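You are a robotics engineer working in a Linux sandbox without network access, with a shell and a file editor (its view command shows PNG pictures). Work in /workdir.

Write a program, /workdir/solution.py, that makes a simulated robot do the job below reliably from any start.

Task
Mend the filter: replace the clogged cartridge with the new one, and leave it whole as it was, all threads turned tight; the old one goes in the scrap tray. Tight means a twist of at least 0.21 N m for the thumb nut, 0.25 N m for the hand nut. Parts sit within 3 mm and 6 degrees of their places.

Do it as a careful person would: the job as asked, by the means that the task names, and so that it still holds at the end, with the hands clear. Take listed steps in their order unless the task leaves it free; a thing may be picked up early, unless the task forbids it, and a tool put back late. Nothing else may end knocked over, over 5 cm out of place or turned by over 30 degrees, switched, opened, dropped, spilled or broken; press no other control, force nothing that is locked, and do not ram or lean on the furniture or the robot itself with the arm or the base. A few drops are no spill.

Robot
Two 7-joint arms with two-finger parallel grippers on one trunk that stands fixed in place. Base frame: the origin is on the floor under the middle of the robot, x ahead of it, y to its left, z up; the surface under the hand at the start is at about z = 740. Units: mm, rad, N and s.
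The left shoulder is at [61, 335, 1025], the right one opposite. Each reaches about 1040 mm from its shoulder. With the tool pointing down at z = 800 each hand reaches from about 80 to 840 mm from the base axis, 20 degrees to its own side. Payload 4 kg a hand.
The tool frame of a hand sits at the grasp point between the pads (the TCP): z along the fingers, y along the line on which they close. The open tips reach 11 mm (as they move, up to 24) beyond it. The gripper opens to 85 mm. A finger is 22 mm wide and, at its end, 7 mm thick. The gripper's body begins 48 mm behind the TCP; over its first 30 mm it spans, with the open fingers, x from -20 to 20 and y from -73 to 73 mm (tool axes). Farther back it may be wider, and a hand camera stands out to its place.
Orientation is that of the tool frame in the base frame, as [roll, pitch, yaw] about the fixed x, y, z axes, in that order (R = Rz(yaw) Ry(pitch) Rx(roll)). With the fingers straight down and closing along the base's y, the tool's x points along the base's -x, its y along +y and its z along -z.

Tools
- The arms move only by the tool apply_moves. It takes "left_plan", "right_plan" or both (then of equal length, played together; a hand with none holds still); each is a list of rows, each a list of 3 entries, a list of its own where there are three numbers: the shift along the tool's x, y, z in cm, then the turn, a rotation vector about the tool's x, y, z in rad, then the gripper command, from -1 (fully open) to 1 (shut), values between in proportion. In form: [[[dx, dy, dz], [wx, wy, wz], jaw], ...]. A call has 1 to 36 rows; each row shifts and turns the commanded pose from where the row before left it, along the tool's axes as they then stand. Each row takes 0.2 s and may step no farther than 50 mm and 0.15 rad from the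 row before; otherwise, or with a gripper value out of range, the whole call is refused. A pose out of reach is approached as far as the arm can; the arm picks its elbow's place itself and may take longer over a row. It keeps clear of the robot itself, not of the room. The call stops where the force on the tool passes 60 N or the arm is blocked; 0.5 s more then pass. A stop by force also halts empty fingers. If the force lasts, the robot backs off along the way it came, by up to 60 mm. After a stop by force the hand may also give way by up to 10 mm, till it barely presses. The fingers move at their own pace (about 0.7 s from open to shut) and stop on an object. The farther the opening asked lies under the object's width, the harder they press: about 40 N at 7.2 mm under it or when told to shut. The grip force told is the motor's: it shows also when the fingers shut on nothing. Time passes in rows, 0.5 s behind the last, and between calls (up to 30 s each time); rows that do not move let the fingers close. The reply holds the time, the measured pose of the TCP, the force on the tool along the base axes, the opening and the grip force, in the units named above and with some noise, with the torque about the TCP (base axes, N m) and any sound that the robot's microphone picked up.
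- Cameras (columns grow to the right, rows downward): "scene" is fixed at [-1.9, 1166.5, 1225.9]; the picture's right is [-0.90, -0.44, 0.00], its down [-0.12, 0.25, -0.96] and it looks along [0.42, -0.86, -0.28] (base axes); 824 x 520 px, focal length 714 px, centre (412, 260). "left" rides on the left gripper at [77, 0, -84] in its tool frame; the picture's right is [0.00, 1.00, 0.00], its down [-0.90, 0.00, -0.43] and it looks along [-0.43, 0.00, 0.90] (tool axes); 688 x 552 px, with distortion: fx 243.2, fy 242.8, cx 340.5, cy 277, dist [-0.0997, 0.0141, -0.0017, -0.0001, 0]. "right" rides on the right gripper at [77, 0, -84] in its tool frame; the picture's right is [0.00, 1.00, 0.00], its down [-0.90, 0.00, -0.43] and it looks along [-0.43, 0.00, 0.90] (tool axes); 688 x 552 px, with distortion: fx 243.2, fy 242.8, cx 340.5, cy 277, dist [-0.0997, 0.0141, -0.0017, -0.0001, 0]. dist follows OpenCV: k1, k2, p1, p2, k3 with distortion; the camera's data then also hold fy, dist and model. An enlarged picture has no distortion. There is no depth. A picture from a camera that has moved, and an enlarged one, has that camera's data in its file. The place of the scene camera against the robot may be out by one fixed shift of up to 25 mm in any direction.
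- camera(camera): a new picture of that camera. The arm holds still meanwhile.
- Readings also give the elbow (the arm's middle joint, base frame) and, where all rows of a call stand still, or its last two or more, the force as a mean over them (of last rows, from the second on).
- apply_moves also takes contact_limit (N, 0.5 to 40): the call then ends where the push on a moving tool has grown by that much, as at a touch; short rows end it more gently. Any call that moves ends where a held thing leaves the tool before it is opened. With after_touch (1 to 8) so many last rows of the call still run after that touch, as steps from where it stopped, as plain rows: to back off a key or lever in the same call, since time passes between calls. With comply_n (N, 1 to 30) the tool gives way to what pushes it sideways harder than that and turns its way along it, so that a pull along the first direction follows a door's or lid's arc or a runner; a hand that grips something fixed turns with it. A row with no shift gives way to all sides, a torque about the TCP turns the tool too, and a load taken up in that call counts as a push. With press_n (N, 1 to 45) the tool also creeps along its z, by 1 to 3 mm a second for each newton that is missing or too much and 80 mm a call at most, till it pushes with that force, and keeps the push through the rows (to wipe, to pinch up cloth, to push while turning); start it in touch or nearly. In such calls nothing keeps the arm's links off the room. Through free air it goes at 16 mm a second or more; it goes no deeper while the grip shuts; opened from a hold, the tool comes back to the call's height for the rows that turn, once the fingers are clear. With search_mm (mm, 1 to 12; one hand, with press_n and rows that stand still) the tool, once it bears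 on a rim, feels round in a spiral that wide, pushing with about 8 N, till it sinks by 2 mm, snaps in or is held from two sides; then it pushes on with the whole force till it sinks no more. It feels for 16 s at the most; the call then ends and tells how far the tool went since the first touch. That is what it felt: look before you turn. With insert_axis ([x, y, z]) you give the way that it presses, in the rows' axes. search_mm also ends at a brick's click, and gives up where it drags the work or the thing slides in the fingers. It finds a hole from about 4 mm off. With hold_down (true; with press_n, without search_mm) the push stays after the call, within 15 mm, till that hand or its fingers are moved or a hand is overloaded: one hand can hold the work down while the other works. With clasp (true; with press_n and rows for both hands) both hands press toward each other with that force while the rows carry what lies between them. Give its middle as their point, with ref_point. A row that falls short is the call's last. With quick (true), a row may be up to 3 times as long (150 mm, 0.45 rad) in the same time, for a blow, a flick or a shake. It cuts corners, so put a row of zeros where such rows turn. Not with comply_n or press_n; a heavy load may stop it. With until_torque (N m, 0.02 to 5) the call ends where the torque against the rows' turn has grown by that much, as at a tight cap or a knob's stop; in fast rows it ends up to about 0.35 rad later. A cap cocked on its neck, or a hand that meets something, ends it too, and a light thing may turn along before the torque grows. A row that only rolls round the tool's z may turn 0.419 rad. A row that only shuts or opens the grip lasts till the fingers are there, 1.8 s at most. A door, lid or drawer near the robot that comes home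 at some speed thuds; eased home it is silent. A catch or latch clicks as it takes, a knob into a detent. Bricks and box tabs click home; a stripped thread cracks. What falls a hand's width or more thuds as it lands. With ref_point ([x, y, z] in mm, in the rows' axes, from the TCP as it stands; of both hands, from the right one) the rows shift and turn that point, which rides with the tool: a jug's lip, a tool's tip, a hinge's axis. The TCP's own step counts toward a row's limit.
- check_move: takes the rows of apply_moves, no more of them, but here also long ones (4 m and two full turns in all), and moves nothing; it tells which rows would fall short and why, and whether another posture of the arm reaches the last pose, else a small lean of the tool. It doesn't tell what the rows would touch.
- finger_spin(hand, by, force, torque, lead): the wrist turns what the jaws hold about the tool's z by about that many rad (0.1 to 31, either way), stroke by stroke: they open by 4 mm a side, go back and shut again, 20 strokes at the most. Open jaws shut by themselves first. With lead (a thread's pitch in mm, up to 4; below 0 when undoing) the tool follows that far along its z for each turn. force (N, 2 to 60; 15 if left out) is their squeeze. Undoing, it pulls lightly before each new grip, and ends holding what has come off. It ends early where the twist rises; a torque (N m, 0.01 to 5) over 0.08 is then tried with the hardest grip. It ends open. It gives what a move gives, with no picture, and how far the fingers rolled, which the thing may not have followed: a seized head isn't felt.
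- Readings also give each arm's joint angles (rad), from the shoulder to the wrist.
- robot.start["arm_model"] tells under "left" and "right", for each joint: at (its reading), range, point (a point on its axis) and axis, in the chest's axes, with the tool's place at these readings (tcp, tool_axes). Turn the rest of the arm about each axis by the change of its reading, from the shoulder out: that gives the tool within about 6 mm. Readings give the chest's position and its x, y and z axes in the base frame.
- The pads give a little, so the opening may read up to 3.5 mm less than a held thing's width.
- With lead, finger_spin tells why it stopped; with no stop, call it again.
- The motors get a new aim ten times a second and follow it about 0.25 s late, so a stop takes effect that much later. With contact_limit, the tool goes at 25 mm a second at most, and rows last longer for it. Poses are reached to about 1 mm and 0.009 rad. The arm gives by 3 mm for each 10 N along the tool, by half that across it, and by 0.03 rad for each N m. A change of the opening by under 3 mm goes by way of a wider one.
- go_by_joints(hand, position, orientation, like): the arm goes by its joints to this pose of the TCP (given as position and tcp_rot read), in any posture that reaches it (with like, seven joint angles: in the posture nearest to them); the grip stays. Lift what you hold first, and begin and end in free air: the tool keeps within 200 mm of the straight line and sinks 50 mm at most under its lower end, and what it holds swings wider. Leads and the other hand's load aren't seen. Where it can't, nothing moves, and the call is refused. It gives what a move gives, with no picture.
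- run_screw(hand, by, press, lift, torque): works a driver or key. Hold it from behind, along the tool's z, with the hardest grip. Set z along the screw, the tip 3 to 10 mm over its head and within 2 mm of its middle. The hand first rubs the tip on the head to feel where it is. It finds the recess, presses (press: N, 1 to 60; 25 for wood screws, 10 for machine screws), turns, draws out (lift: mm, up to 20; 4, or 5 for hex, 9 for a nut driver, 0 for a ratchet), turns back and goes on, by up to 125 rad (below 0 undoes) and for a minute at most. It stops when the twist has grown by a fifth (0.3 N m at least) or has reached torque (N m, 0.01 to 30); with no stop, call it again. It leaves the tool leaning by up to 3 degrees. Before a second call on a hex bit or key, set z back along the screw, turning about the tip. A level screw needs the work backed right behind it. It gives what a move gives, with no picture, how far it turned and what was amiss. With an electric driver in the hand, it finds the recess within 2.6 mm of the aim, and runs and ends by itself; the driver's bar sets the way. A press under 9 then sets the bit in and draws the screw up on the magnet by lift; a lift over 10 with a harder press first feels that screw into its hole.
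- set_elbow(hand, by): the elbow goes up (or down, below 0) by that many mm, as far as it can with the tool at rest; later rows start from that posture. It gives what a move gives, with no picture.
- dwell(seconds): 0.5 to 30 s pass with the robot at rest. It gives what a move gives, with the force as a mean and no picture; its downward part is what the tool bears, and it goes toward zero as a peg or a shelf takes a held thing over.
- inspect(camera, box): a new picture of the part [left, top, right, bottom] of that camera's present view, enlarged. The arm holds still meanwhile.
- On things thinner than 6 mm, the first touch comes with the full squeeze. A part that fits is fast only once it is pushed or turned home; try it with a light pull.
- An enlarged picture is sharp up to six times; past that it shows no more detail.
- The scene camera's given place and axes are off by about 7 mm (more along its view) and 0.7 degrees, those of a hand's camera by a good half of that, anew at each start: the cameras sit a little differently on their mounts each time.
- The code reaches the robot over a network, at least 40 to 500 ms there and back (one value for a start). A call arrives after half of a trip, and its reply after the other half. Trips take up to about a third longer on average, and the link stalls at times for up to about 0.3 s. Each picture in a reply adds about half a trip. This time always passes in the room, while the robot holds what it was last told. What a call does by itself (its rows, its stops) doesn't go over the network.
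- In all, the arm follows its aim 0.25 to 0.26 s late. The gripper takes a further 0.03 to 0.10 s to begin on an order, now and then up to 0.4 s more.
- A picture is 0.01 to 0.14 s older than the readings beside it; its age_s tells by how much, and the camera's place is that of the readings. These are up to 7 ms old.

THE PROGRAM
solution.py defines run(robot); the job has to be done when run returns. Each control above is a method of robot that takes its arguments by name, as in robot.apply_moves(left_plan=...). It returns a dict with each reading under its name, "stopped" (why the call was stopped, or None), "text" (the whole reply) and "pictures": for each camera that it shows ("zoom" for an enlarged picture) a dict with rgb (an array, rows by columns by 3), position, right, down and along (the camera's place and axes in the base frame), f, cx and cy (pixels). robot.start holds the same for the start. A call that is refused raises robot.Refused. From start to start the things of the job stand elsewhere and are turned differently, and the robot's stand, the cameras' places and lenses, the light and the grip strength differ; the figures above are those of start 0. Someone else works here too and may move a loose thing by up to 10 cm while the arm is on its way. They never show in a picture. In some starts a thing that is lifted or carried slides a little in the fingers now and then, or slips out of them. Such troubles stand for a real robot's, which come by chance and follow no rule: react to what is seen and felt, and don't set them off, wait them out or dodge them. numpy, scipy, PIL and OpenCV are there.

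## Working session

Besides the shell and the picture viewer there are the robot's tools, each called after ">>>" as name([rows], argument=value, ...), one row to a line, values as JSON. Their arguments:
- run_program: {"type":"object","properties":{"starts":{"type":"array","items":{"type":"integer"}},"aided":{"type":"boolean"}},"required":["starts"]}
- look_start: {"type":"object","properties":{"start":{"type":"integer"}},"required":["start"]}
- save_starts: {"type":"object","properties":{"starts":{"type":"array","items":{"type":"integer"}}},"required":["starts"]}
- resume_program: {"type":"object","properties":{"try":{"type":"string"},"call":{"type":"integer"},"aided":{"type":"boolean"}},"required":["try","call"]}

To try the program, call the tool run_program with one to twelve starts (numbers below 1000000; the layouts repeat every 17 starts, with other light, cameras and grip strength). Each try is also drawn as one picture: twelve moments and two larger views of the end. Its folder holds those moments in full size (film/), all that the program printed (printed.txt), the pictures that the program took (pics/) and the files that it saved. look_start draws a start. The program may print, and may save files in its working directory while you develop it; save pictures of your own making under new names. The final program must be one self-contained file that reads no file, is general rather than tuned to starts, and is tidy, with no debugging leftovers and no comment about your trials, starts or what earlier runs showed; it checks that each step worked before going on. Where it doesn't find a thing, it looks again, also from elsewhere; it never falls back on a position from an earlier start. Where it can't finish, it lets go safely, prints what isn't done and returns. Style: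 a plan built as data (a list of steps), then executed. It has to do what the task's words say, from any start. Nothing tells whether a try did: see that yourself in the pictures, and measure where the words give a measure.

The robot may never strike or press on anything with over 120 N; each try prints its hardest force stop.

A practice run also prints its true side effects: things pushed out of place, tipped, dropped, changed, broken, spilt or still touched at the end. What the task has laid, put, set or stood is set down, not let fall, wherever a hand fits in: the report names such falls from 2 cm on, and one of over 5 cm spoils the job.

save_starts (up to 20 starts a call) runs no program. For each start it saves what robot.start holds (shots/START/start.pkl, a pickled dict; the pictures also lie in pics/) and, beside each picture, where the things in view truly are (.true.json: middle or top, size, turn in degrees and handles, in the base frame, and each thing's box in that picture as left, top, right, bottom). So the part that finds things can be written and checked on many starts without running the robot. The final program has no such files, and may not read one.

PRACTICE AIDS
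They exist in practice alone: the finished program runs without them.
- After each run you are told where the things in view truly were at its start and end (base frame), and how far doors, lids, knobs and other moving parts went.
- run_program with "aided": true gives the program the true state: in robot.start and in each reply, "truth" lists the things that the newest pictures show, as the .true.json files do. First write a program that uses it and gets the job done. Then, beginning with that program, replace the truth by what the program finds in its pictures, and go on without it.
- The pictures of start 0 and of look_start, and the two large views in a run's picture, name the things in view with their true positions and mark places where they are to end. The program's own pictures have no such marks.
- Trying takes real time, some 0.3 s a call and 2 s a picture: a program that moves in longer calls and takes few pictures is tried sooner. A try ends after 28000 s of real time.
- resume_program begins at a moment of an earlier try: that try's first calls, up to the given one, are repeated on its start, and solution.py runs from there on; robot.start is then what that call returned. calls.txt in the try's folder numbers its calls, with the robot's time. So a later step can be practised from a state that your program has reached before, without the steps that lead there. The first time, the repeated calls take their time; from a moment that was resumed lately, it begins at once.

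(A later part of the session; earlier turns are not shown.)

```bash
cd /workdir && ls && wc -l src/*.py && cat src/00_head.py && cat dev/s_first.py && cat /tmp/t.py
```

```text
build.sh
dev
ev.py
mkexp.py
mont.py
pics
runs
shots
show.py
solution.py
src
start0
summ.py
   92 src/00_head.py
  234 src/10_hand.py
  331 src/20_sight.py
  119 src/22_fallen.py
  943 src/30_job.py
 1719 total
"""Replace the clogged cartridge of the rainwater filter and build the filter up again.

Lengths are in mm, angles in rad, forces in N, twists in N m; places are in the base frame.
"""
import contextlib
import functools
import itertools
import math
from dataclasses import dataclass, replace

import cv2
import numpy as np
from scipy.ndimage import binary_closing, binary_opening, gaussian_filter1d
from scipy.optimize import least_squares
from scipy.spatial.transform import Rotation

TABLE = 740.0
CELL = 3.0
ROD_TOP = TABLE + 173.0
SPIGOT = 36.0               # of each cartridge from the rod
SPIGOT_TOP = TABLE + 40.0
BOWL_RADIUS, BOWL_TOP = 67.5, TABLE + 36.0
PLATE_TOP, PIPE_TOP = TABLE + 6.0, TABLE + 24.0
LEAFLET_HEIGHT, LEAFLET_SLOPE = 270.0, 1.6
GAP = 20.0                  # under a part that is carried
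CLEAR = ROD_TOP + GAP       # the foot of a part that is carried passes over everything at this height
TRAY_SIZE = (150.0, 120.0, 35.0)
TRAY_FLOOR = TABLE + 4.0
ATTEMPTS = 6
CAMERA_BEHIND = 77.0        # of the hand's camera behind the TCP
HIGH = TABLE + 305.0        # an empty hand passes over everything at this height
NEAREST = 270.0             # the camera keeps this far ahead of the trunk
TRIANGLE = np.array([[0.0, 0.0], [-60.0, 125.0], [-40.0, -130.0]])      # places to look from, about a thing
# Poses to look at the hand nut from: the wrist's swing, and the TCP's distance from the rod and height over the nut.
ROD_STANDS = ((0, 77, 120), (0, 0, 65), (-1.9, 0, 65), (-1.9, 60, 65), (1.9, 0, 110), (1.9, 0, 65))
HOVER = 65.0                # of the hand over its gripping height for a close look
SWING = 2.5                 # the wrist may turn this far from the middle of its range
PULL = 2.8                  # a nut is lifted in such steps to feel whether its thread holds
TIPS = 24.0                 # the shut fingers reach this far beyond the TCP
DRAG = 40.0                 # a part that lies against something is drawn this far
FINGER_ROW = 290            # the fingers show below this row of a picture
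STOWED = ((0.0, -0.3, 0.0, 1.3, 0.0, 1.1), (0.0, 0.25, 0.0, 0.55, 0.0, 0.5))    # the idle arm's joints, best first


@dataclass(frozen=True)
class Part:
    name: str
    colour: str
    width: float            # between the jaws
    height: float           # from its foot to its top face
    piece: float            # the height of the piece at its top that it is gripped by
    face: float             # radius of its top face
    radius: float           # of the room it takes up
    seat: float             # of its foot over the table, in the filter
    grip: float             # of the TCP over its foot
    aside: float = 0.0      # of its middle ahead of the TCP, so that the hand misses the rod
    lead: float = 0.0       # of its thread
    travel: float = 0.0     # along its thread, from tight to free
    twist: float = 0.0      # that it is turned tight with
    free: float = CLEAR     # the height of its foot from which it can leave the filter sideways
    mark: float = 0.0       # radius of a ring that only its underside shows
    pip: float = 0.0        # stands up from its top face by this much
    tell: tuple = ()        # width, height and rise of another piece, which tells its top end from its foot


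HAND_NUT = Part("hand nut", "black", 38.0, 20.0, 20.0, 16.7, 19.0, 163.0, 24.0, lead=1.0, travel=6.3, twist=0.36,
                mark=4.5)
WASHER = Part("sealing washer", "red", 28.0, 10.0, 10.0, 13.3, 14.0, 153.0, 25.5)
COVER = Part("filter cover", "blue", 44.0, 127.0, 18.0, 20.7, 62.0, 26.0, 133.5, tell=(123.0, 109.0, -63.5))
THUMB_NUT = Part("thumb nut", "yellow", 30.0, 16.0, 14.0, 14.5, 15.0, 106.0, 26.0, lead=1.5, travel=10.0, twist=0.3,
                 mark=10.0, tell=(20.0, 4.0, -7.0))
BAR = Part("clamp bar", "yellow", 24.0, 10.0, 10.0, 12.0, 50.0, 96.0, 26.0, aside=30.0)
OLD = Part("clogged cartridge", "brown", 36.0, 70.0, 70.0, 17.9, 18.0, 26.0, 76.0, free=BOWL_TOP + 25.0,
           pip=7.0, tell=(10.0, 7.0, 38.5))
NEW = replace(OLD, name="new cartridge", colour="white")
CARBON = replace(OLD, name="carbon cartridge", colour="green")


class Trouble(Exception):
    """A step that did not work."""


class OutOfReach(Trouble):
    """The arm fell short of a pose without touching anything."""


class Lost(Trouble):
    """A part is not where it should be."""

    def __init__(self, part, what):
        super().__init__(f"the {part.name} {what}")
        self.part = part
import sys;sys.path.insert(0,'dev')
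exec(open('dev/pf.py').read())
import re,os
from multiprocessing import Pool
AX={}
for s in range(17): AX[s]=np.array(truths(s)['filter head']['centre'][:2]) if 'filter head' in truths(s) else np.array(truths(s)['hand nut']['centre'][:2])
SETS={int(re.search(r'(\d+)/pics',d).group(1)):d for d in sorted(glob.glob('shots/*/pics'))+sorted(glob.glob('runs/*/pics')) if os.path.exists(d+'/000_left.png')}
def firsts(s): return [View(loadpic(f'{SETS[s]}/000_{c}.png')) for c in ('left','right')]
exec(open('dev/s_first.py').read())
def one(s):
    views=firsts(s);bare=views[0].bare|views[1].bare
    def m(colour,z,inner,outer,views=views):
        looks=[v.colour(colour,MAP,z) for v in views]
        return sum(ring_mean(l,inner/CELL,outer/CELL) for l,_ in looks)/np.maximum(sum(x for _,x in looks),1)
    F=dict(cov=ring_mean(~bare,0,75/CELL),ring=ring_mean(bare,110/CELL,140/CELL),yel=m('yellow',846,0,50),bowl=m('black',766,35,62),nut=m('black',923,0,16),blue=m('blue',888,0,28))
    score=ramp(F['cov'],.7,1)*ramp(F['ring'],.1,.7)*ramp(F['yel'],0,.1)*F['bowl']*(.3+F['nut'])
    near=disc(AX[s%17],40);t=peak(score*near);f=peak(score*~disc(AX[s%17],110))
    xs,ys=MAP[bare].T
    return s,score[t],score[f],MAP[f],[v[t] for v in F.values()],[v[f] for v in F.values()],(xs.min(),xs.max(),ys.min(),ys.max())
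with Pool(8) as p: R=p.map(one,sorted(SETS))
print(len(R))
for r in sorted(R,key=lambda r:r[1]/max(r[2],1e-3))[:12]: print(r[0],'true %.2f false %.2f'%r[1:3],r[3],np.array(r[4]),np.array(r[5]))
print('true blue',np.percentile([r[4][5] for r in R],[0,5,50]),'false blue',np.percentile([r[5][5] for r in R],[50,95,100]))
for k in range(17): print(k,[tuple(int(v) for v in r[6]) for r in R if r[0]%17==k][:4])
```

```bash
cd /workdir && cat src/20_sight.py
```

```text
# ---------------------------------------------------------------- seeing

def ramp(value, zero, one):
    return np.clip((value - zero) / (one - zero), 0.0, 1.0)


def grid(x_range, y_range, cell):
    return np.dstack(np.meshgrid(np.arange(*x_range, cell), np.arange(*y_range, cell), indexing="ij"))


def patch(middle, half, cell):
    return grid((middle[0] - half, middle[0] + half + cell / 2), (middle[1] - half, middle[1] + half + cell / 2), cell)


def ring_mean(image, inner, outer):
    """The mean over a ring round each cell; the radii are in cells."""
    size = math.ceil(outer)
    distance = np.hypot(*np.mgrid[-size:size + 1, -size:size + 1])
    kernel = ((distance >= inner) & (distance <= outer)).astype(np.float32)
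    return cv2.filter2D(image.astype(np.float32), -1, kernel / kernel.sum(), borderType=cv2.BORDER_CONSTANT)


def grown(image, margin):
    """The highest value within a margin round each cell of the map."""
    size = 2 * round(margin / CELL) + 1
    return cv2.dilate(image.astype(np.float32), cv2.getStructuringElement(cv2.MORPH_ELLIPSE, (size, size)))


def peak(score):
    return np.unravel_index(np.argmax(score), score.shape)


MAP = grid((90.0, 990.0), (-810.0, 810.0), CELL)


def disc(middle, radius):
    return np.linalg.norm(MAP - middle, axis=2) < radius


def slab(middle, yaw, size):
    return (np.abs((MAP - middle) @ turn([0.0, 0.0, yaw])[:2, :2]) < np.divide(size, 2)).all(axis=2)


def map_values(image, xy):
    cells = np.clip(np.round((xy - MAP[0, 0]) / CELL).astype(int), 0, np.array(image.shape[:2]) - 1)
    return image[cells[..., 0], cells[..., 1]]


# How much a spot looks like a colour, from its brightness and its redness and blueness against the table's.
COLOURS = {
    "black": lambda light, red, blue: ramp(-light, 0.0, 1.0) * ramp(red, 0.5, 0.25),
    "white": lambda light, red, blue: 4 * ramp(light + 1.5 * (np.minimum(red, 0.12) + np.minimum(blue, 0.22)), -1, 1.5),
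    "yellow": lambda light, red, blue: ramp(-blue, 0.05, 0.45) * ramp(red, 0.6, 0.4),
    "orange": lambda light, red, blue: ramp(red, 0.3, 0.55) * ramp(-blue, 0.05, 0.25),
    "red": lambda light, red, blue: ramp(red, 0.35, 0.8),
    "blue": lambda light, red, blue: ramp(blue, 0.2, 0.5),
    "brown": lambda light, red, blue: (ramp(red - blue, 0.08, 0.3) * ramp(red + 0.45 * light, 0.45, 0.3)
                                       * ramp(blue, -0.6, -0.45) * ramp(light, -1.5, -1.1)),
}


class View:
    """A picture and where it was taken from. `mount` is the camera's true shift and turn on the hand."""

    def __init__(self, picture, tool=np.eye(3), mount=np.zeros(6), rows=None):
        self.picture, self.tool, self.rows = picture, tool, rows or picture["rgb"].shape[0] - 2
        logs = np.log(picture["rgb"].astype(np.float32) + 10.0)
        self.tones = cv2.GaussianBlur(
            np.dstack([logs.mean(axis=2), logs[..., 0] - logs[..., 1], logs[..., 2] - logs[..., 1]]), (0, 0), 0.7)
        self.set_mount(mount)

    def set_mount(self, mount):
        axes = np.array([self.picture[name] for name in ("right", "down", "along")], float).T
        self.axes = turn(self.tool @ mount[3:]) @ axes
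        self.place = self.picture["position"] + self.tool @ mount[:3]

    def project(self, xy, z):
        """The pixels of points at height z, and which of them are in the picture."""
        lens = self.picture
        xy = np.asarray(xy, float)
        ray = (np.concatenate([xy, np.broadcast_to(z, xy.shape[:-1])[..., None]], axis=-1) - self.place) @ self.axes
        ahead = ray[..., 2] > 0.45 * np.linalg.norm(ray, axis=-1)
        x, y = np.moveaxis(ray[..., :2] / np.where(ahead, ray[..., 2], 1e6)[..., None], -1, 0)
        if "dist" in lens:
            k1, k2, p1, p2, k3 = lens["dist"]
            r2 = x * x + y * y
            k = 1 + r2 * (k1 + r2 * (k2 + r2 * k3))
            x, y = x * k + 2 * p1 * x * y + p2 * (r2 + 2 * x * x), y * k + p1 * (r2 + 2 * y * y) + 2 * p2 * x * y
        u, v = lens["cx"] + lens["f"] * x, lens["cy"] + lens.get("fy", lens["f"]) * y
        return u, v, ahead & (u > 1) & (v > 1) & (u < self.tones.shape[1] - 2) & (v < self.rows)

    def rays(self, xy, z):
        return (np.column_stack([xy, np.full(len(xy), z)]) - self.place) @ self.axes

    def land(self, rays, z):
        """Where rays, given in the camera's axes, come to height z."""
        ways = rays @ self.axes.T
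        return self.place[:2] + ways[:, :2] * ((z - self.place[2]) / ways[:, 2:])

    def sample(self, xy, z, image=None):
        u, v, seen = self.project(xy, z)
        image = self.tones if image is None else image
        return cv2.remap(image, u.astype(np.float32), v.astype(np.float32), cv2.INTER_LINEAR), seen

    def table_tones(self):
        tones, seen = self.sample(grid((280.0, 600.0), (-450.0, 600.0), 8.0), TABLE)
        return np.median(tones[seen] if seen.any() else self.tones.reshape(-1, 3), axis=0)

    def colour(self, name, xy, z):
        tones, seen = self.sample(xy, z)
        return COLOURS[name](*np.moveaxis(tones - self.table_tones, -1, 0)) * seen, seen

    def seen(self):
        return self.project(MAP, TABLE)[2]

    def bare(self):
        """The cells of the map that show the table with nothing on it: the largest stretch without edges."""
        smooth = cv2.GaussianBlur(self.tones, (0, 0), 1.0)
        steps = [cv2.Sobel(smooth, -1, *order, scale=0.125) for order in ((1, 0), (0, 1))]
        edges = np.sqrt(sum(step * step for step in steps).sum(axis=2))
        edges, seen = self.sample(MAP, TABLE, cv2.dilate(edges, np.ones((3, 3))))
        light, red, blue = np.moveaxis(self.sample(MAP, TABLE, smooth)[0] - self.table_tones, -1, 0)
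        table_like = (light > -0.9) & (np.hypot(red, blue) < 0.25)
        plain = seen & table_like & (edges < max(0.018, 3.0 * np.median(edges[seen])))
        count, labels, stats, _ = cv2.connectedComponentsWithStats(plain.astype(np.uint8), connectivity=4)
        if count < 2:
            return plain
        return labels == 1 + np.argmax(stats[1:, cv2.CC_STAT_AREA])


def footprint(part, yaw, margin, cell):
    """A mask of the part's top face, grown by a margin."""
    half = math.ceil((BAR.radius + 20 if part is BAR else part.face + 20) / cell)
    xy = np.dstack(np.mgrid[-half:half + 1, -half:half + 1]) * cell
    if part is BAR:
        along, across = np.abs(xy @ unit(yaw)), np.abs(xy @ unit(yaw + math.pi / 2))
        return (along <= BAR.radius + margin) & (across <= BAR.face + margin)
    return np.linalg.norm(xy, axis=2) <= part.face + margin


def colour_scores(view, part, xy, z):
    """How well the part's colour and shape stand out at each cell, and at which yaw."""
    cell = xy[1, 0, 0] - xy[0, 0, 0]
    likeness, seen = view.colour(part.colour, xy, z)
    yaws = np.radians(np.arange(0, 180, 6) if part is BAR else [0])
    scores = []
    for yaw in yaws:
        inside = footprint(part, yaw, -2.0, cell)
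        rim = footprint(part, yaw, 14.0, cell) & ~footprint(part, yaw, 4.0, cell)
        kernel = (inside / inside.sum() - rim / rim.sum()).astype(np.float32)
        scores.append(cv2.filter2D(likeness.astype(np.float32), -1, kernel))
    whole = ring_mean(seen, 0, (part.face + 14) / cell) > 0.99
    return np.max(scores, axis=0) * whole, yaws[np.argmax(scores, axis=0)]


def best_cells(score, xy, count, apart, least):
    """The highest peaks of a score, some way apart."""
    score = score.copy()
    for _ in range(count):
        cell = peak(score)
        if score[cell] <= least:
            return
        yield cell
        score[np.linalg.norm(xy - xy[cell], axis=2) < apart] = -np.inf


def filter_places(views, bare):
    """Where the closed filter may stand: a patch that hides the table, with a dark bowl, yellow bar and black nut."""
    def mean_over_views(colour, z, inner, outer):
        looks = [view.colour(colour, MAP, z) for view in views]
        total = sum(ring_mean(likeness, inner / CELL, outer / CELL) for likeness, _ in looks)
        return total / np.maximum(sum(seen for _, seen in looks), 1)

    score = (ramp(ring_mean(~bare, 0, 75 / CELL), 0.7, 1.0) * ramp(ring_mean(bare, 110 / CELL, 140 / CELL), 0.1, 0.7)
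             * ramp(mean_over_views("yellow", TABLE + BAR.seat + BAR.height, 0, 50), 0.0, 0.1)
             * mean_over_views("black", TABLE + COVER.seat, 35, 62)
             * (0.3 + mean_over_views("black", TABLE + HAND_NUT.seat + HAND_NUT.height, 0, 16)))
    return [MAP[cell] for cell in best_cells(score, MAP, 3, 80.0, 0.03)]


def bowl_place(view, near, reach):
    """The middle of the filter's dark bowl, within `reach` of a guess."""
    cell = max(0.5, reach / 50)
    band = 8 * cell
    xy = patch(near, reach + BOWL_RADIUS + band, cell)
    light = view.sample(xy, BOWL_TOP)[0][..., 0]
    dark = ramp(light, *np.percentile(light, 75) - [0.0, 1.0])
    inside, outside = (ring_mean(dark, r / cell, (r + band) / cell) for r in (BOWL_RADIUS - band, BOWL_RADIUS))
    return xy[peak((inside - outside) * (np.linalg.norm(xy - near, axis=2) < reach))]


def tray_place(views):
    """The middle of the tray and the way that its long side runs, or None: an orange rim with bare table round it."""
    found = []
    for view in views:
        orange = view.colour("orange", MAP, TABLE + TRAY_SIZE[2])[0] > 0.3
        count, labels = cv2.connectedComponents(binary_closing(orange, np.ones((5, 5))).astype(np.uint8))
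        open_round = ring_mean(view.bare, 110 / CELL, 130 / CELL)
        for label in range(1, count):
            middle, sides, angle = cv2.minAreaRect(MAP[labels == label].astype(np.float32))
            middle, yaw = np.array(middle), math.radians(angle + 90 * (sides[0] < sides[1]))
            if np.abs(np.sort(sides)[::-1] - TRAY_SIZE[:2]).max() < 22 and map_values(open_round, middle) > 0.5:
                found.append((map_values(open_round, middle) - math.dist(middle, view.place[:2]) / 500, middle, yaw))
    return max(found, key=lambda tray: tray[0])[1:] if found else None


def tray_is_filled(view, middle, yaw):
    """Whether a patch inside the tray is less orange than the rest."""
    redness = ring_mean(view.sample(MAP, TABLE + TRAY_SIZE[2])[0][..., 1], 0, 9 / CELL)
    inside = redness[slab(middle, yaw, np.subtract(TRAY_SIZE[:2], 44))]
    return np.median(inside) - inside.min() > 0.16


def islands(bare):
    """The small gaps in the bare table."""
    _, labels, stats, _ = cv2.connectedComponentsWithStats((~bare).astype(np.uint8), connectivity=4)
    return ~bare & (stats[:, cv2.CC_STAT_AREA] < (80 / CELL) ** 2)[labels]


def loose_places(view, part, bare):
    """How likely the part is to stand at each cell, and at which yaw: its colour, over a gap in the bare table."""
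    score, yaws = colour_scores(view, part, MAP, TABLE + part.height)
    covered = ring_mean(~bare, 0, part.face / CELL)
    open_round = ring_mean(bare, (part.radius + 14) / CELL, (part.radius + 32) / CELL)
    return score * ramp(covered, -0.1, 0.8) * ramp(open_round, 0.3, 0.9), yaws


def outline(part):
    """Points round the part's top face, and the way out of the face at each."""
    if part is not BAR:
        normals = unit(np.linspace(0, 2 * math.pi, 90, endpoint=False)).T
        return part.face * normals, normals
    sides = [([x, y * BAR.face], [0, y]) for y in (-1, 1) for x in np.linspace(-42, 42, 29)]
    ends = [([x * (BAR.radius - 1), y], [x, 0]) for x in (-1, 1) for y in np.linspace(-6, 6, 9)]
    return tuple(np.array(sides + ends, float).transpose(1, 0, 2))


def edge_offsets(view, points, normals, z, reach):
    """How far out from each point the first clear edge lies; nan where there is none."""
    step = 0.1
    offsets = np.arange(-reach - 0.5, reach + 0.5, step)
    tangents = normals[:, ::-1] * [-1, 1]
    lines = points[:, None] + offsets[:, None] * normals[:, None]
    samples = [view.sample(lines + side * tangents[:, None], z) for side in np.linspace(-0.5, 0.5, 5)]
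    profiles = np.mean([tones for tones, _ in samples], axis=0)
    blur = max(0.15, (view.place[2] - z) / view.picture["f"]) / step
    slope = np.linalg.norm(gaussian_filter1d(profiles, blur, axis=1, order=1, mode="nearest"), axis=2) * blur
    floor = np.maximum(max(0.008, 3.0 * np.percentile(slope, 30)), 0.2 * slope.max(axis=1, keepdims=True))
    crest = (slope[:, 1:-1] > floor) & (slope[:, 1:-1] >= slope[:, :-2]) & (slope[:, 1:-1] > slope[:, 2:])
    return np.where(crest.any(axis=1) & samples[2][1].all(axis=1), offsets[1 + crest.argmax(axis=1)], np.nan)


@dataclass
class Fit:
    xy: np.ndarray
    yaw: float
    swell: float            # how much farther out the edge lies than it should
    share: float            # of the outline that agrees
    points: np.ndarray

    @property
    def good(self):
        return self.share > 0.55 and abs(self.swell) < 1.2


def fit_outline(view, part, xy, z, yaw=0.0):
    """Lay the outline of the part's top face on its edges, from a guess within a few mm."""
    model, ways = outline(part)
    xy, swell = np.array(xy, float), 0.0
    for reach in (4.5, 3.0, 2.0, 1.5):
        spin = turn([0.0, 0.0, yaw])[:2, :2]
        arms, normals = (model + swell * ways) @ spin.T, ways @ spin.T
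        offsets = edge_offsets(view, xy + arms, normals, z, reach)
        found = np.isfinite(offsets)
        if found.sum() < 15:
            return Fit(xy, yaw, swell, 0.0, arms[:0])
        levers = arms[:, 0] * normals[:, 1] - arms[:, 1] * normals[:, 0]
        effect = np.column_stack([normals, levers / 30.0, np.ones(len(arms))])[found]
        picks = np.random.default_rng(0).integers(found.sum(), size=(200, 6))
        trials = (np.linalg.pinv(effect[picks], rcond=0.02) @ offsets[found][picks][..., None])[..., 0]
        costs = np.minimum(np.abs(trials @ effect.T - offsets[found]), 0.5).mean(axis=1)
        change = trials[np.argmin(costs + 0.05 * np.abs(swell + trials[:, 3]))]
        for _ in range(3):
            agree = np.abs(effect @ change - offsets[found]) < 0.45
            change = np.linalg.lstsq(effect[agree], offsets[found][agree], rcond=0.02)[0]
        points = (xy + arms + offsets[:, None] * normals)[found][agree]
        xy, yaw, swell = xy + change[:2], yaw + change[2] / 30.0, float(np.clip(swell + change[3], -3.0, 3.0))
    return Fit(xy, yaw, swell, agree.sum() / len(model), points)


def locate(view, part, xy, z, yaw=0.0, reach=12.0):
    """The part's top face in a close picture, within `reach` of a guess, or None."""
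    cell = 0.5
    model, ways = outline(part)
    steps = round(reach / cell)
    area = patch(xy, np.abs(model).max() + reach + 8, cell)
    tones, seen = view.sample(area, z)
    slopes = np.array(np.gradient(cv2.GaussianBlur(tones, (0, 0), 1.2), axis=(0, 1))) * seen[..., None]
    guesses = []
    for trial_yaw in yaw + np.radians([-6, -3, 0, 3, 6] if part is BAR else [0]):
        spin = turn([0.0, 0.0, trial_yaw])[:2, :2]
        votes = 0.0
        for point, way in zip(model[::2] @ spin.T, ways[::2] @ spin.T):
            i, j = np.round((xy + point - area[0, 0]) / cell).astype(int)
            across = np.tensordot(way, slopes[:, i - steps:i + steps + 1, j - steps:j + steps + 1], 1)
            votes = votes + np.tanh(np.linalg.norm(across, axis=2) / 0.03)
        places = patch(xy, steps * cell, cell)
        guesses += [(votes[best], places[best], trial_yaw) for best in best_cells(votes, places, 3, 3.0, 0.0)]
    guesses.sort(key=lambda guess: -guess[0])
    fits = [fit_outline(view, part, place, z, trial_yaw) for _, place, trial_yaw in guesses[:3]]
    return max((fit for fit in fits if fit.good), key=lambda fit: fit.share - 0.2 * abs(fit.swell), default=None)


def calibrate(sightings, z, radius, guess):
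    """The camera's mount and the middle of a disc, from views and the points on its rim in each."""
    rays = [view.rays(points, z) for view, points in sightings]

    def misses(values):
        rims = []
        for (view, _), ray in zip(sightings, rays):
            view.set_mount(values[:6])
            rims.append(np.linalg.norm(view.land(ray, z) - values[6:8], axis=1) - radius - values[8])
        return np.concatenate([*rims, values[:3] / 5.0, values[3:6] / 0.01, values[8:] / 0.3])

    result = least_squares(misses, [0.0] * 6 + [*guess, 0.0], x_scale=[1, 1, 1, 0.01, 0.01, 0.01, 1, 1, 1])
    return result.x[:6], result.x[6:8], float(np.std(result.fun[:-7]))
```

```bash
cd /workdir && sed -n 1,470p src/30_job.py
```

```text
# ---------------------------------------------------------------- the job

class Job:
    """What the robot knows of the things, and the steps of the plan."""

    def __init__(self, robot):
        self.robot = robot
        self.faults = (Trouble, robot.Refused, ValueError)      # the last where a fit has nothing to go by
        self.hands = {side: Hand(robot, side) for side in ("left", "right")}
        self.hand = self.hands["left"]
        self.first = {hand: (View(robot.start["pictures"][side], hand.rot), hand.pos)
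                      for side, hand in self.hands.items()}      # the first picture of each hand, and where its TCP was
        self.mount = np.zeros(6)
        self.bare = None            # the table that was free at the start
        self.axis = None            # of the filter's rod
        self.inlet = 0.0            # the way from the rod to the cartridge that is changed
        self.facing = 0.0           # the heading of the hand along the bar in the filter
        self.tray = None            # its middle and yaw
        self.fitted = [CARBON, OLD, BAR, THUMB_NUT, COVER, WASHER, HAND_NUT]
        self.raised = {HAND_NUT: 0.0, THUMB_NUT: 0.0}    # over their seats
        self.places = {}            # of the parts that stand on the table
        self.yaws = dict.fromkeys([NEW, *self.fitted], 0.0)
        self.spots = {}             # kept free for parts to be put on
        self.lost = set()
        self.balked = []            # poses of the hand in which a fallen part could not be taken
        self.scrapped = False

    # ------------------------------------------------------------ looking

    def look(self):
        side = self.hand.side
        return View(self.robot.camera(camera=side)["pictures"][side], self.hand.rot, self.mount, rows=FINGER_ROW)

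    def look_closely(self, xy, z, radius):
        hand = self.hand
        lens, tcp = self.first[hand]
        ring = np.column_stack([xy + radius * unit(np.arange(8) * math.pi / 4).T, np.full(8, z)])
        ring = tcp + (ring - hand.pos) @ hand.rot @ lens.tool.T
        pixels = np.array(lens.project(ring[:, :2], ring[:, 2])[:2])
        size = np.array(lens.tones.shape[1::-1])
        half = np.minimum(np.maximum(np.ptp(pixels, axis=1) / 2, size / 12), size / 2 - 1)
        middle = np.clip((pixels.min(axis=1) + pixels.max(axis=1)) / 2, half, size - half - 1)
        box = [int(v) for v in (*(middle - half), *(middle + half))]
        view = View(self.robot.inspect(camera=hand.side, box=box)["pictures"]["zoom"], hand.rot, self.mount)
        view.table_tones = lens.table_tones
        return view

    def sight(self, part, xy, foot, yaw=0.0, reach=10.0):
        """The part's outline in a close look at where it is thought to be, or None."""
        z = foot + part.height
        return locate(self.look_closely(xy, z, outline(part)[0].max() + reach + 6), part, xy, z, yaw, reach)

    def hover(self, xy, height=HIGH):
        """Bring the camera straight over a place, or as near to that as the arm gets."""
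        xy = np.maximum(xy, [NEAREST, -np.inf])
        heading = self.hand.easy_heading(xy)
        with contextlib.suppress(OutOfReach):
            self.travel(self.hand.reachable([*(xy + CAMERA_BEHIND * unit(heading)), height]), heading)

    def look_down_on(self, xy, height=HIGH):
        self.hover(xy, height)
        return self.look()

    def stands(self, xy):
        """Pictures of a place, then from places round it."""
        yield self.look_down_on(xy)
        for shift in ((0, 130), (0, -130), (-130, 0), (110, 0), (0, 300), (0, -300)):
            yield self.look_down_on(xy + shift, HIGH + 50)

    def stands_all_over(self, xy):
        """The same, and then from all over the table."""
        yield from self.stands(xy)
        for x, y in itertools.product((NEAREST, 520.0), (-600.0, -350.0, -100.0, 150.0, 350.0)):
            yield self.look_down_on([x, self.hand.shoulder[1] + y * self.hand.outward], HIGH + 50)

    def pick_out(self, view, part, bare, near=None):
        """The part on the table in this picture, proved by its outline, or None."""
        score, yaws = loose_places(view, part, bare)
        score *= ~disc(self.axis, 85)
        if near is not None:
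            score *= 0.5 + 0.5 * ramp(np.linalg.norm(MAP - near, axis=2), 300, 100)
        for cell in best_cells(score, MAP, 3, 25.0, 0.15):
            fit = self.sight(part, MAP[cell], TABLE, yaws[cell])
            if fit:
                fit.yaw = aligned(fit.yaw, self.yaws[part])
                self.places[part], self.yaws[part] = fit.xy, fit.yaw
                return fit
        return None

    def find(self, part):
        """Look for a part on the table. Gives its outline and a picture from straight over it."""
        near = self.places.get(part, self.axis)
        for view in self.stands_all_over(near):
            fit = self.pick_out(view, part, view.bare, near)
            if fit:
                return fit, (view if np.linalg.norm(fit.xy - view.place[:2]) < 50 else self.look_down_on(fit.xy))
        raise Lost(part, "does not stand on the table")

    def find_filter(self):
        """See where the filter stands now, by the topmost part on it."""
        top = self.fitted[-1]
        for view in self.stands(self.axis):
            middle = bowl_place(view, self.axis, 150.0)
            if top in (CARBON, OLD, NEW):
                if self.find_caps(view, middle):
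                    return
                continue
            for guess in (self.axis, middle):
                fit = self.sight(top, guess, self.foot(top), self.bar_yaw(view, guess), reach=15.0)
                if fit and (fit.share > 0.75 or math.dist(fit.xy, self.axis) < 3.0):
                    return self.follow(top, fit)
        raise Trouble("the filter is not to be seen")

    def bar_yaw(self, view, xy):
        yaws = colour_scores(view, BAR, patch(xy, 90.0, 1.5), self.foot(BAR) + BAR.height)[1]
        return yaws[len(yaws) // 2, len(yaws) // 2]

    def find_caps(self, view, middle):
        """Measure the open filter by its cartridges. The one that stays has the green cap."""
        ways = np.radians(np.arange(0, 360, 5))
        caps = [patch(middle + SPIGOT * unit(way), 10.0, 2.0) for way in ways]
        redness = np.array([view.sample(cap, self.foot(CARBON) + CARBON.height)[0][..., 1].mean() for cap in caps])
        greenest = np.argmin(redness)
        NOTE("caps", np.degrees(ways[greenest]), redness[greenest], redness[greenest - 36], middle - self.axis)
        carbon = self.sight(CARBON, middle + SPIGOT * unit(ways[greenest]), self.foot(CARBON))
        if not carbon or redness[greenest - len(ways) // 2] - redness[greenest] < 0.2:
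            return False
        if self.fitted[-1] is not CARBON:
            fit = self.sight(self.fitted[-1], 2 * middle - carbon.xy, self.foot(CARBON), reach=14.0)
            if not fit:
                return False
            other = fit.xy
        elif np.linalg.norm(carbon.xy - self.seat(CARBON)[0]) < 1.5:
            return True
        else:
            other = 2 * bowl_place(self.look_closely(middle, BOWL_TOP, 85.0), middle, 8.0) - carbon.xy
        self.axis, self.inlet = (carbon.xy + other) / 2, math.atan2(*(other - carbon.xy)[::-1])
        return True

    def follow(self, part, fit):
        """Take the filter's place from a part on it. One that is not threaded has some play."""
        shift = fit.xy - self.seat(part)[0]
        self.axis = self.axis + shift * (1.0 if part.lead or np.linalg.norm(shift) > 2.0 else 0.5)
        if part is BAR:
            self.inlet = aligned(fit.yaw, self.inlet)

    def find_tray(self):
        """See where the tray stands now. Gives a picture from over it."""
        for view in self.stands_all_over(self.tray[0] if self.tray else self.axis):
            tray = tray_place([view])
            if tray:
                views = [view] if math.dist(tray[0], view.place[:2]) < 60 else [view, self.look_down_on(tray[0])]
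                self.tray = tray_place(views)
                return views[-1]
        raise Trouble("the scrap tray is not to be seen")

    # ------------------------------------------------------------ finding the way

    def known_relief(self):
        """How high the filter, the tray and the parts stand at each cell of the map."""
        layers = [(slab(self.axis, self.inlet, (156, 156)), PLATE_TOP),
                  (slab(self.axis, self.inlet, (206, 16)), PIPE_TOP),
                  (disc(self.axis, BOWL_RADIUS), BOWL_TOP),
                  (disc(self.axis, COVER.radius), TABLE + COVER.seat),
                  (disc(self.seat(NEW)[0], 7), SPIGOT_TOP),
                  (disc(self.axis, 5), ROD_TOP)]
        if self.tray:
            layers += [(slab(*self.tray, np.add(TRAY_SIZE[:2], margin)), z)
                       for margin, z in ((6, TABLE + TRAY_SIZE[2]), (-16, TRAY_FLOOR))]
        height = np.full(MAP.shape[:2], TABLE, np.float32)
        for where, z in layers:
            height[where] = z
        things = [(part, self.seat(part)[0], self.inlet, self.foot(part)) for part in self.fitted]
        things += [(part, xy, self.yaws[part], TABLE) for part, xy in self.places.items()]
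        for part, xy, yaw, foot in things:
            body = slab(xy, yaw, (2 * BAR.radius, BAR.width)) if part is BAR else disc(xy, part.width / 2)
            height = np.maximum(height, body * np.float32(foot + part.height + part.pip))
            if part is COVER:
                height = np.maximum(height, disc(xy, part.radius) * np.float32(foot + part.height - part.piece))
        return height

    def relief(self):
        """The same, with whatever else hides the table taken to lean back as the leaflet does."""
        known = self.known_relief()
        hidden = (np.cumsum(self.bare, axis=0) > 0) & ~self.bare & (grown(known, 18.0) <= TABLE)
        hidden = binary_opening(hidden, np.ones((13, 13)))
        depth = cv2.dilate(np.cumsum(hidden, axis=0, dtype=np.float32) * CELL, np.ones((1, 15))) * hidden
        return np.maximum(known, TABLE + np.clip(LEAFLET_SLOPE * (depth - 9.0), 0.0, LEAFLET_HEIGHT))

    def travel(self, pos, heading, lean=0.0):
        """Take the empty hand up, over everything, and down to a pose."""
        hand = self.hand
        pos = np.array(pos, float)
        level = max(pos[2], HIGH)
        if np.linalg.norm(pos[:2] - hand.aim[:2]) > 15 or math.hypot(heading - hand.heading, lean - hand.lean) > 0.1:
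            if hand.aim[2] < level - 1:
                hand.go(hand.reachable([*hand.aim[:2], level], hand.heading, hand.lean))
            hand.go(hand.reachable([*pos[:2], level], heading, lean), heading, lean)
        hand.go(pos, heading, lean, hold=2)

    def carry(self, pos, heading, lean=0.0, margin=0.0):
        """Take the held part to a pose. It stays close over the table and rises only to pass over things."""
        hand, part = self.hand, self.hand.load
        margin = max(margin, 9.0 + part.grip * math.sin(max(abs(lean), abs(hand.lean))))
        relief, highest = grown(self.relief(), margin), CLEAR + part.grip
        underside = np.array([(*(share * part.radius * unit(way)), -part.grip)
                              for share in (0.0, 0.4, 0.7, 1.0) for way in np.angle(WAYS)])

        def level(x, y, heading, lean):
            ahead = part.aside * unit(heading)
            points = np.vstack([hand_skin(part.width) @ tool_axes(heading, lean).T, underside + [*ahead, 0.0]])
            z = (map_values(relief, points[:, :2] + [x, y]) - points[:, 2]).max() + GAP
            if np.linalg.norm([x, y] + ahead - self.axis) < 95.0 + part.radius:
                z = max(z, part.free + part.grip)
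            return highest if hand.stretch(np.array([x, y, z]), heading, lean) else min(z, highest)

        poses = np.linspace([*hand.aim[:2], hand.heading, hand.lean], [*pos[:2], heading, lean], 50)
        levels = np.round([level(*pose) for pose in poses])
        levels = np.minimum(levels + (levels.min() - levels) % 42.0, levels.max())
        levels = np.minimum(np.maximum.accumulate(levels), np.maximum.accumulate(levels[::-1])[::-1])
        NOTE("carry", part.name, [(z - part.grip - TABLE, len(list(g))) for z, g in itertools.groupby(levels.tolist())])
        start = 0
        for z, legs in itertools.groupby(np.maximum(levels[:-1], levels[1:])):
            stop = start + len(list(legs))
            for pose in poses[[start, stop]]:
                goal = hand.reachable([*pose[:2], z], *pose[2:])
                if np.linalg.norm(goal - hand.aim) > 3.0 or abs(pose[2] - hand.heading) > 0.01:
                    hand.go(goal, *pose[2:])
            start = stop
        hand.go(pos, heading, lean, hold=1)

    def lean_for(self, xy, heading, heights):
        """The least lean with which the hand reaches all these heights over a place, or None."""
        for lean in sorted(np.linspace(-0.48, 0.48, 25), key=abs):
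            if not any(self.hand.stretch(np.array([*xy, z]), heading, lean) for z in heights):
                return float(lean)
        return None

    def choose_pose(self, view, part, xy, liked, yaw=None):
        """The heading and lean that leave the hand most room round a part on the table."""
        blocked = (view.seen & ~view.bare).astype(np.float32)
        if COVER in self.places and part is not COVER:
            blocked[disc(self.places[COVER], COVER.radius + 5)] = 3.0
        blocked = cv2.GaussianBlur(blocked, (0, 0), 2.0)
        easy = self.hand.easy_heading(xy)
        headings = easy + (np.linspace(-2.25, 2.25, 19) if yaw is None else wrap(yaw - easy + np.array([0, math.pi])))
        jaw = part.width / 2
        outposts = [(ahead, side * left, weight) for ahead in (-12, 12) for side in (-1, 1)
                    for left, weight in ((jaw + 12, 3.0), (jaw + 26, 2.0), (60, 1.0), (78, 1.0))]
        outposts += [(ahead, left, 0.7) for ahead in (-65, -90, -115) for left in (-25, 0, 25)]
        options = []
        for heading in headings[np.abs(headings - easy) < SWING]:
            tcp = xy - part.aside * unit(heading)
            lean = self.lean_for(tcp, heading, [TABLE + part.grip, TABLE + part.grip + HOVER])
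            if lean is not None:
                cost = 40 * abs(lean) + (0.8 * abs(heading - liked) if yaw is None else 4.0 * abs(wrap(heading - yaw)))
                sides = np.array([unit(heading), unit(heading + math.pi / 2)])
                cost += sum(weight * map_values(blocked, tcp + offset @ sides) for *offset, weight in outposts)
                options.append((cost, float(heading), lean))
        if not options:
            raise Trouble(f"the {part.name} is out of reach")
        return min(options)[1:]

    def choose_spot(self, part, taken=False):
        """The free place on the table that is best for a part: room all round, well in reach, near the filter."""
        room = cv2.distanceTransform((self.bare > taken).astype(np.uint8), cv2.DIST_L2, 5) * CELL
        score = ramp(room - part.radius, 0, 50 if part is COVER else 80)
        edge = np.argmax(self.bare, axis=0) * CELL + MAP[0, 0, 0]
        score = np.minimum(score, ramp(MAP[..., 0] - np.median(edge[self.bare.any(axis=0)]), -100, 170))
        for other, xy in [*self.spots.items(), *self.places.items()]:
            if other is not part:
                gap = np.linalg.norm(MAP - xy, axis=2) - other.radius - part.radius
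                liked = 100 if COVER in (part, other) else 75 if NEW in (part, other) else 55
                score = np.minimum(score, ramp(gap, 0, liked))
        reach = np.linalg.norm(MAP - self.hand.shoulder[:2], axis=2) - part.aside * np.array([[[1]], [[-1]]])
        score = np.minimum(score, np.minimum(ramp(reach[0], 255, 310), ramp(reach[1], 620, 570)))
        best = peak(score - np.linalg.norm(MAP - self.axis, axis=2) / 3000)
        if score[best] < 0.25:
            raise Trouble(f"there is no room on the table for the {part.name}")
        self.spots[part] = MAP[best]

    # ------------------------------------------------------------ gripping and letting go

    @staticmethod
    def over(part, xy, z, heading):
        """Where the TCP has to be for the middle of the held part to be over a place."""
        return np.array([*(xy - part.aside * unit(heading)), z])

    def let_go(self, part, rise=HOVER):
        hand = self.hand
        hand.load = None
        hand.set_jaw(max(hand.width, part.width) + 14, 2)
        if not hand.to_height(hand.aim[2] + rise, step=20):
            raise Trouble(f"the hand did not come clear of the {part.name}")

    def grip(self, part, xy, foot, heading, lean=0.0, squeeze=85.0):
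        """Take a last look at a part, lower the hand round it and shut the fingers."""
        hand = self.hand
        hand.jaw = jaw_for(part.width + 14)
        self.travel(self.over(part, xy, foot + part.grip + HOVER, heading), heading, lean)
        fit = self.sight(part, xy, foot, heading)
        if not fit:
            raise Trouble(f"the {part.name} is not where it was")
        if part is BAR:
            heading = self.yaws[part] = aligned(fit.yaw, heading)
        height = foot + part.grip
        hand.go(self.over(part, fit.xy, height + max(part.height + 30 - part.grip, 0) + 8, heading), heading, hold=1)
        hand.settle()
        hand.to_height(height, step=5, contact_limit=6)
        if hand.aim[2] > height + 2.0:
            hand.to_height(height + HOVER)
            raise Trouble(f"the fingers met something over the {part.name}")
        hand.settle(0.6)
        hand.set_jaw(part.width - squeeze, 2)
        if abs(hand.width - part.width) > 4.0:
            self.let_go(part)
            raise Trouble(f"the fingers did not close on the {part.name}")
        hand.take(part)
        return fit

    def check_hold(self, part):
        """See that the part has not slid in the fingers."""
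        hand = self.hand
        xy = hand.pos[:2] + part.aside * unit(hand.heading)
        fit = self.sight(part, xy, hand.pos[2] - part.grip, hand.heading, reach=6.0)
        NOTE("hold", part.name, fit and ((fit.xy - xy) @ turn([0, 0, hand.heading])[:2, :2]).round(2), fit and (round(fit.swell, 2), round(fit.share, 2)), hand.width)
        if not fit or np.linalg.norm(fit.xy - xy) > 2.8:
            raise Trouble(f"the {part.name} has slid in the fingers")

    def lower(self, lowest=TABLE + 10.0, force=4.0):
        """Lower the held part until it rests."""
        self.hand.to_height(lowest, step=5, contact_limit=force)
        NOTE("lower", self.hand.load.name, round(self.hand.pos[2] - self.hand.load.grip, 1), self.hand.force, self.hand.stopped)

    def clear_spot(self, part, liked):
        """With the hand still empty, see that the part's spot is free. Gives the heading to put it down with."""
        taken = False
        for _ in range(5):
            if part not in self.spots:
                self.choose_spot(part, taken)
            spot = self.spots[part]
            view = self.look_down_on(spot)
            under = disc(spot, part.radius + 25)
            if (view.seen & ~view.bare)[under].mean() < 0.03:
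                return self.choose_pose(view, part, spot, liked)[0]
            NOTE("spot taken", part.name, spot)
            taken = taken | (under & ~view.bare)
            del self.spots[part]
        raise Trouble(f"there is no free spot for the {part.name}")

    def put_down(self, part, heading):
        """Stand the held part on its spot."""
        spot = self.spots[part]
        self.carry(self.over(part, spot, TABLE + part.grip + GAP, heading), heading, self.hand.lean)
        self.lower()
        self.places[part], self.yaws[part] = self.spots.pop(part), heading
        self.let_go(part)
        if not self.sight(part, spot, TABLE, heading):
            raise Lost(part, "does not stand where it was put")

    def pick_up(self, part, liked):
        """Take a part from the table so that it hangs straight under an upright hand."""
        for _ in range(3):
            fit, view = self.find(part)
            heading, lean = self.choose_pose(view, part, fit.xy, liked, fit.yaw if part is BAR else None)
            if lean:
                self.clear_spot(part, heading)
            self.grip(part, fit.xy, TABLE, heading, lean)
            del self.places[part]
            self.hand.go(self.hand.aim + [0, 0, GAP], step=10)
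            if not lean:
                return
            self.put_down(part, self.hand.easy_heading(self.spots[part]))
        raise Trouble(f"the {part.name} could not be taken upright")

    # ------------------------------------------------------------ at the filter

    def foot(self, part):
        """The height of a part's foot while it is on the filter."""
        return TABLE + part.seat + self.raised.get(part, 0.0)

    def seat(self, part):
        """Where a part belongs in the filter, and the heading of a hand that misses the rod there."""
        aside = {OLD: SPIGOT, NEW: SPIGOT, CARBON: -SPIGOT, BAR: 0.0}.get(part)
        if aside is None:
            return self.axis, self.hand.easy_heading(self.axis)
        return self.axis + aside * unit(self.inlet), aligned(self.inlet, self.facing)

    def draw_off(self, part):
        """Lift the held part straight up until it is free of the filter."""
        hand = self.hand
        start = hand.aim[2]
        if not hand.to_height(start + 12, step=4, contact_limit=10) or hand.force[2] < -8.0:
            hand.to_height(start, step=4, contact_limit=20)
            self.let_go(part)
            raise Trouble(f"the {part.name} does not come off")
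        self.fitted.remove(part)
        hand.go([*hand.aim[:2], part.free + part.grip], step=20)

    def slide_on(self, part, heading):
        """Lower the held part over the rod or its spigot until it rests on its seat or on its thread."""
        hand = self.hand
        xy, foot = self.seat(part)[0], TABLE + part.seat + part.travel
        self.carry(self.over(part, xy, part.free + part.grip, heading), heading)
        self.check_hold(part)
        if part is COVER:
            hand.settle(1.5)
            hand.move(self.over(part, xy, foot + part.grip + 52, heading), step=20, hold=1)
        hand.settle()
        self.lower(foot + part.grip - 10, 6.0)
        if hand.pos[2] > foot + part.grip + 3.0:
            hand.feel_in()
            NOTE("felt in", hand.pos[2] - foot - part.grip, hand.pos[:2] - xy, hand.force, hand.stopped)
        if abs(hand.pos[2] - foot - part.grip) > 4.0:
            raise Trouble(f"the {part.name} did not go on")
        self.fitted.append(part)
        self.raised[part] = part.travel

    def confirm(self, part):
        """See that a part sits in its place on the filter."""
        xy = self.seat(part)[0]
        fit = self.sight(part, xy, self.foot(part), self.inlet)
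        if not fit or np.linalg.norm(fit.xy - xy) > 4.0:
            self.fitted.remove(part)
            raise Lost(part, "does not sit in its place")
        self.follow(part, fit)

    def still_threaded(self):
        """Pull lightly at the held nut; the hand goes back down if the thread holds."""
        hand = self.hand
        start = hand.aim[2]
        for lift in (PULL, 2 * PULL):
            hand.to_height(start + lift, hold=3)
            NOTE("pull", round(start, 1), lift, hand.force, hand.width)
            if hand.force[2] < -3.0:
                hand.to_height(start)
                return True
        return False

    def stroke(self, part, heading, **options):
        """Turn the held nut to this heading and go with its travel. False where the turn was cut short."""
        hand = self.hand
        before = hand.heading
        whole = hand.move(hand.aim + [0, 0, part.lead * (heading - before) / math.tau], heading, **options)
        self.raised[part] += part.lead * (hand.heading - before) / math.tau
        NOTE("stroke", round(self.raised[part], 1), hand.pos - hand.aim, hand.force, hand.twist, round(hand.joints[6], 2), hand.stopped)
        return whole

    def wind_back(self, part, heading):
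        """Open, turn back to this heading and shut again."""
        hand = self.hand
        hand.load = None
        hand.set_jaw(part.width + 10)
        hand.go([*self.axis, self.foot(part) + part.grip], heading, hold=1)
        hand.settle(0.8)
        hand.set_jaw(part.width - 5)
        hand.load = part
        hand.check_load()

    # ------------------------------------------------------------ the steps

    def survey(self):
        """Find the filter, the tray and the free table; measure the camera's mount."""
        views = [view for view, _ in self.first.values()]
        guesses = filter_places(views, views[0].bare | views[1].bare)
        side, other = ("right", "left") if guesses and guesses[0][1] < 0 else ("left", "right")
        hand = self.hand = self.hands[side]
        self.hands[other].stow()
```

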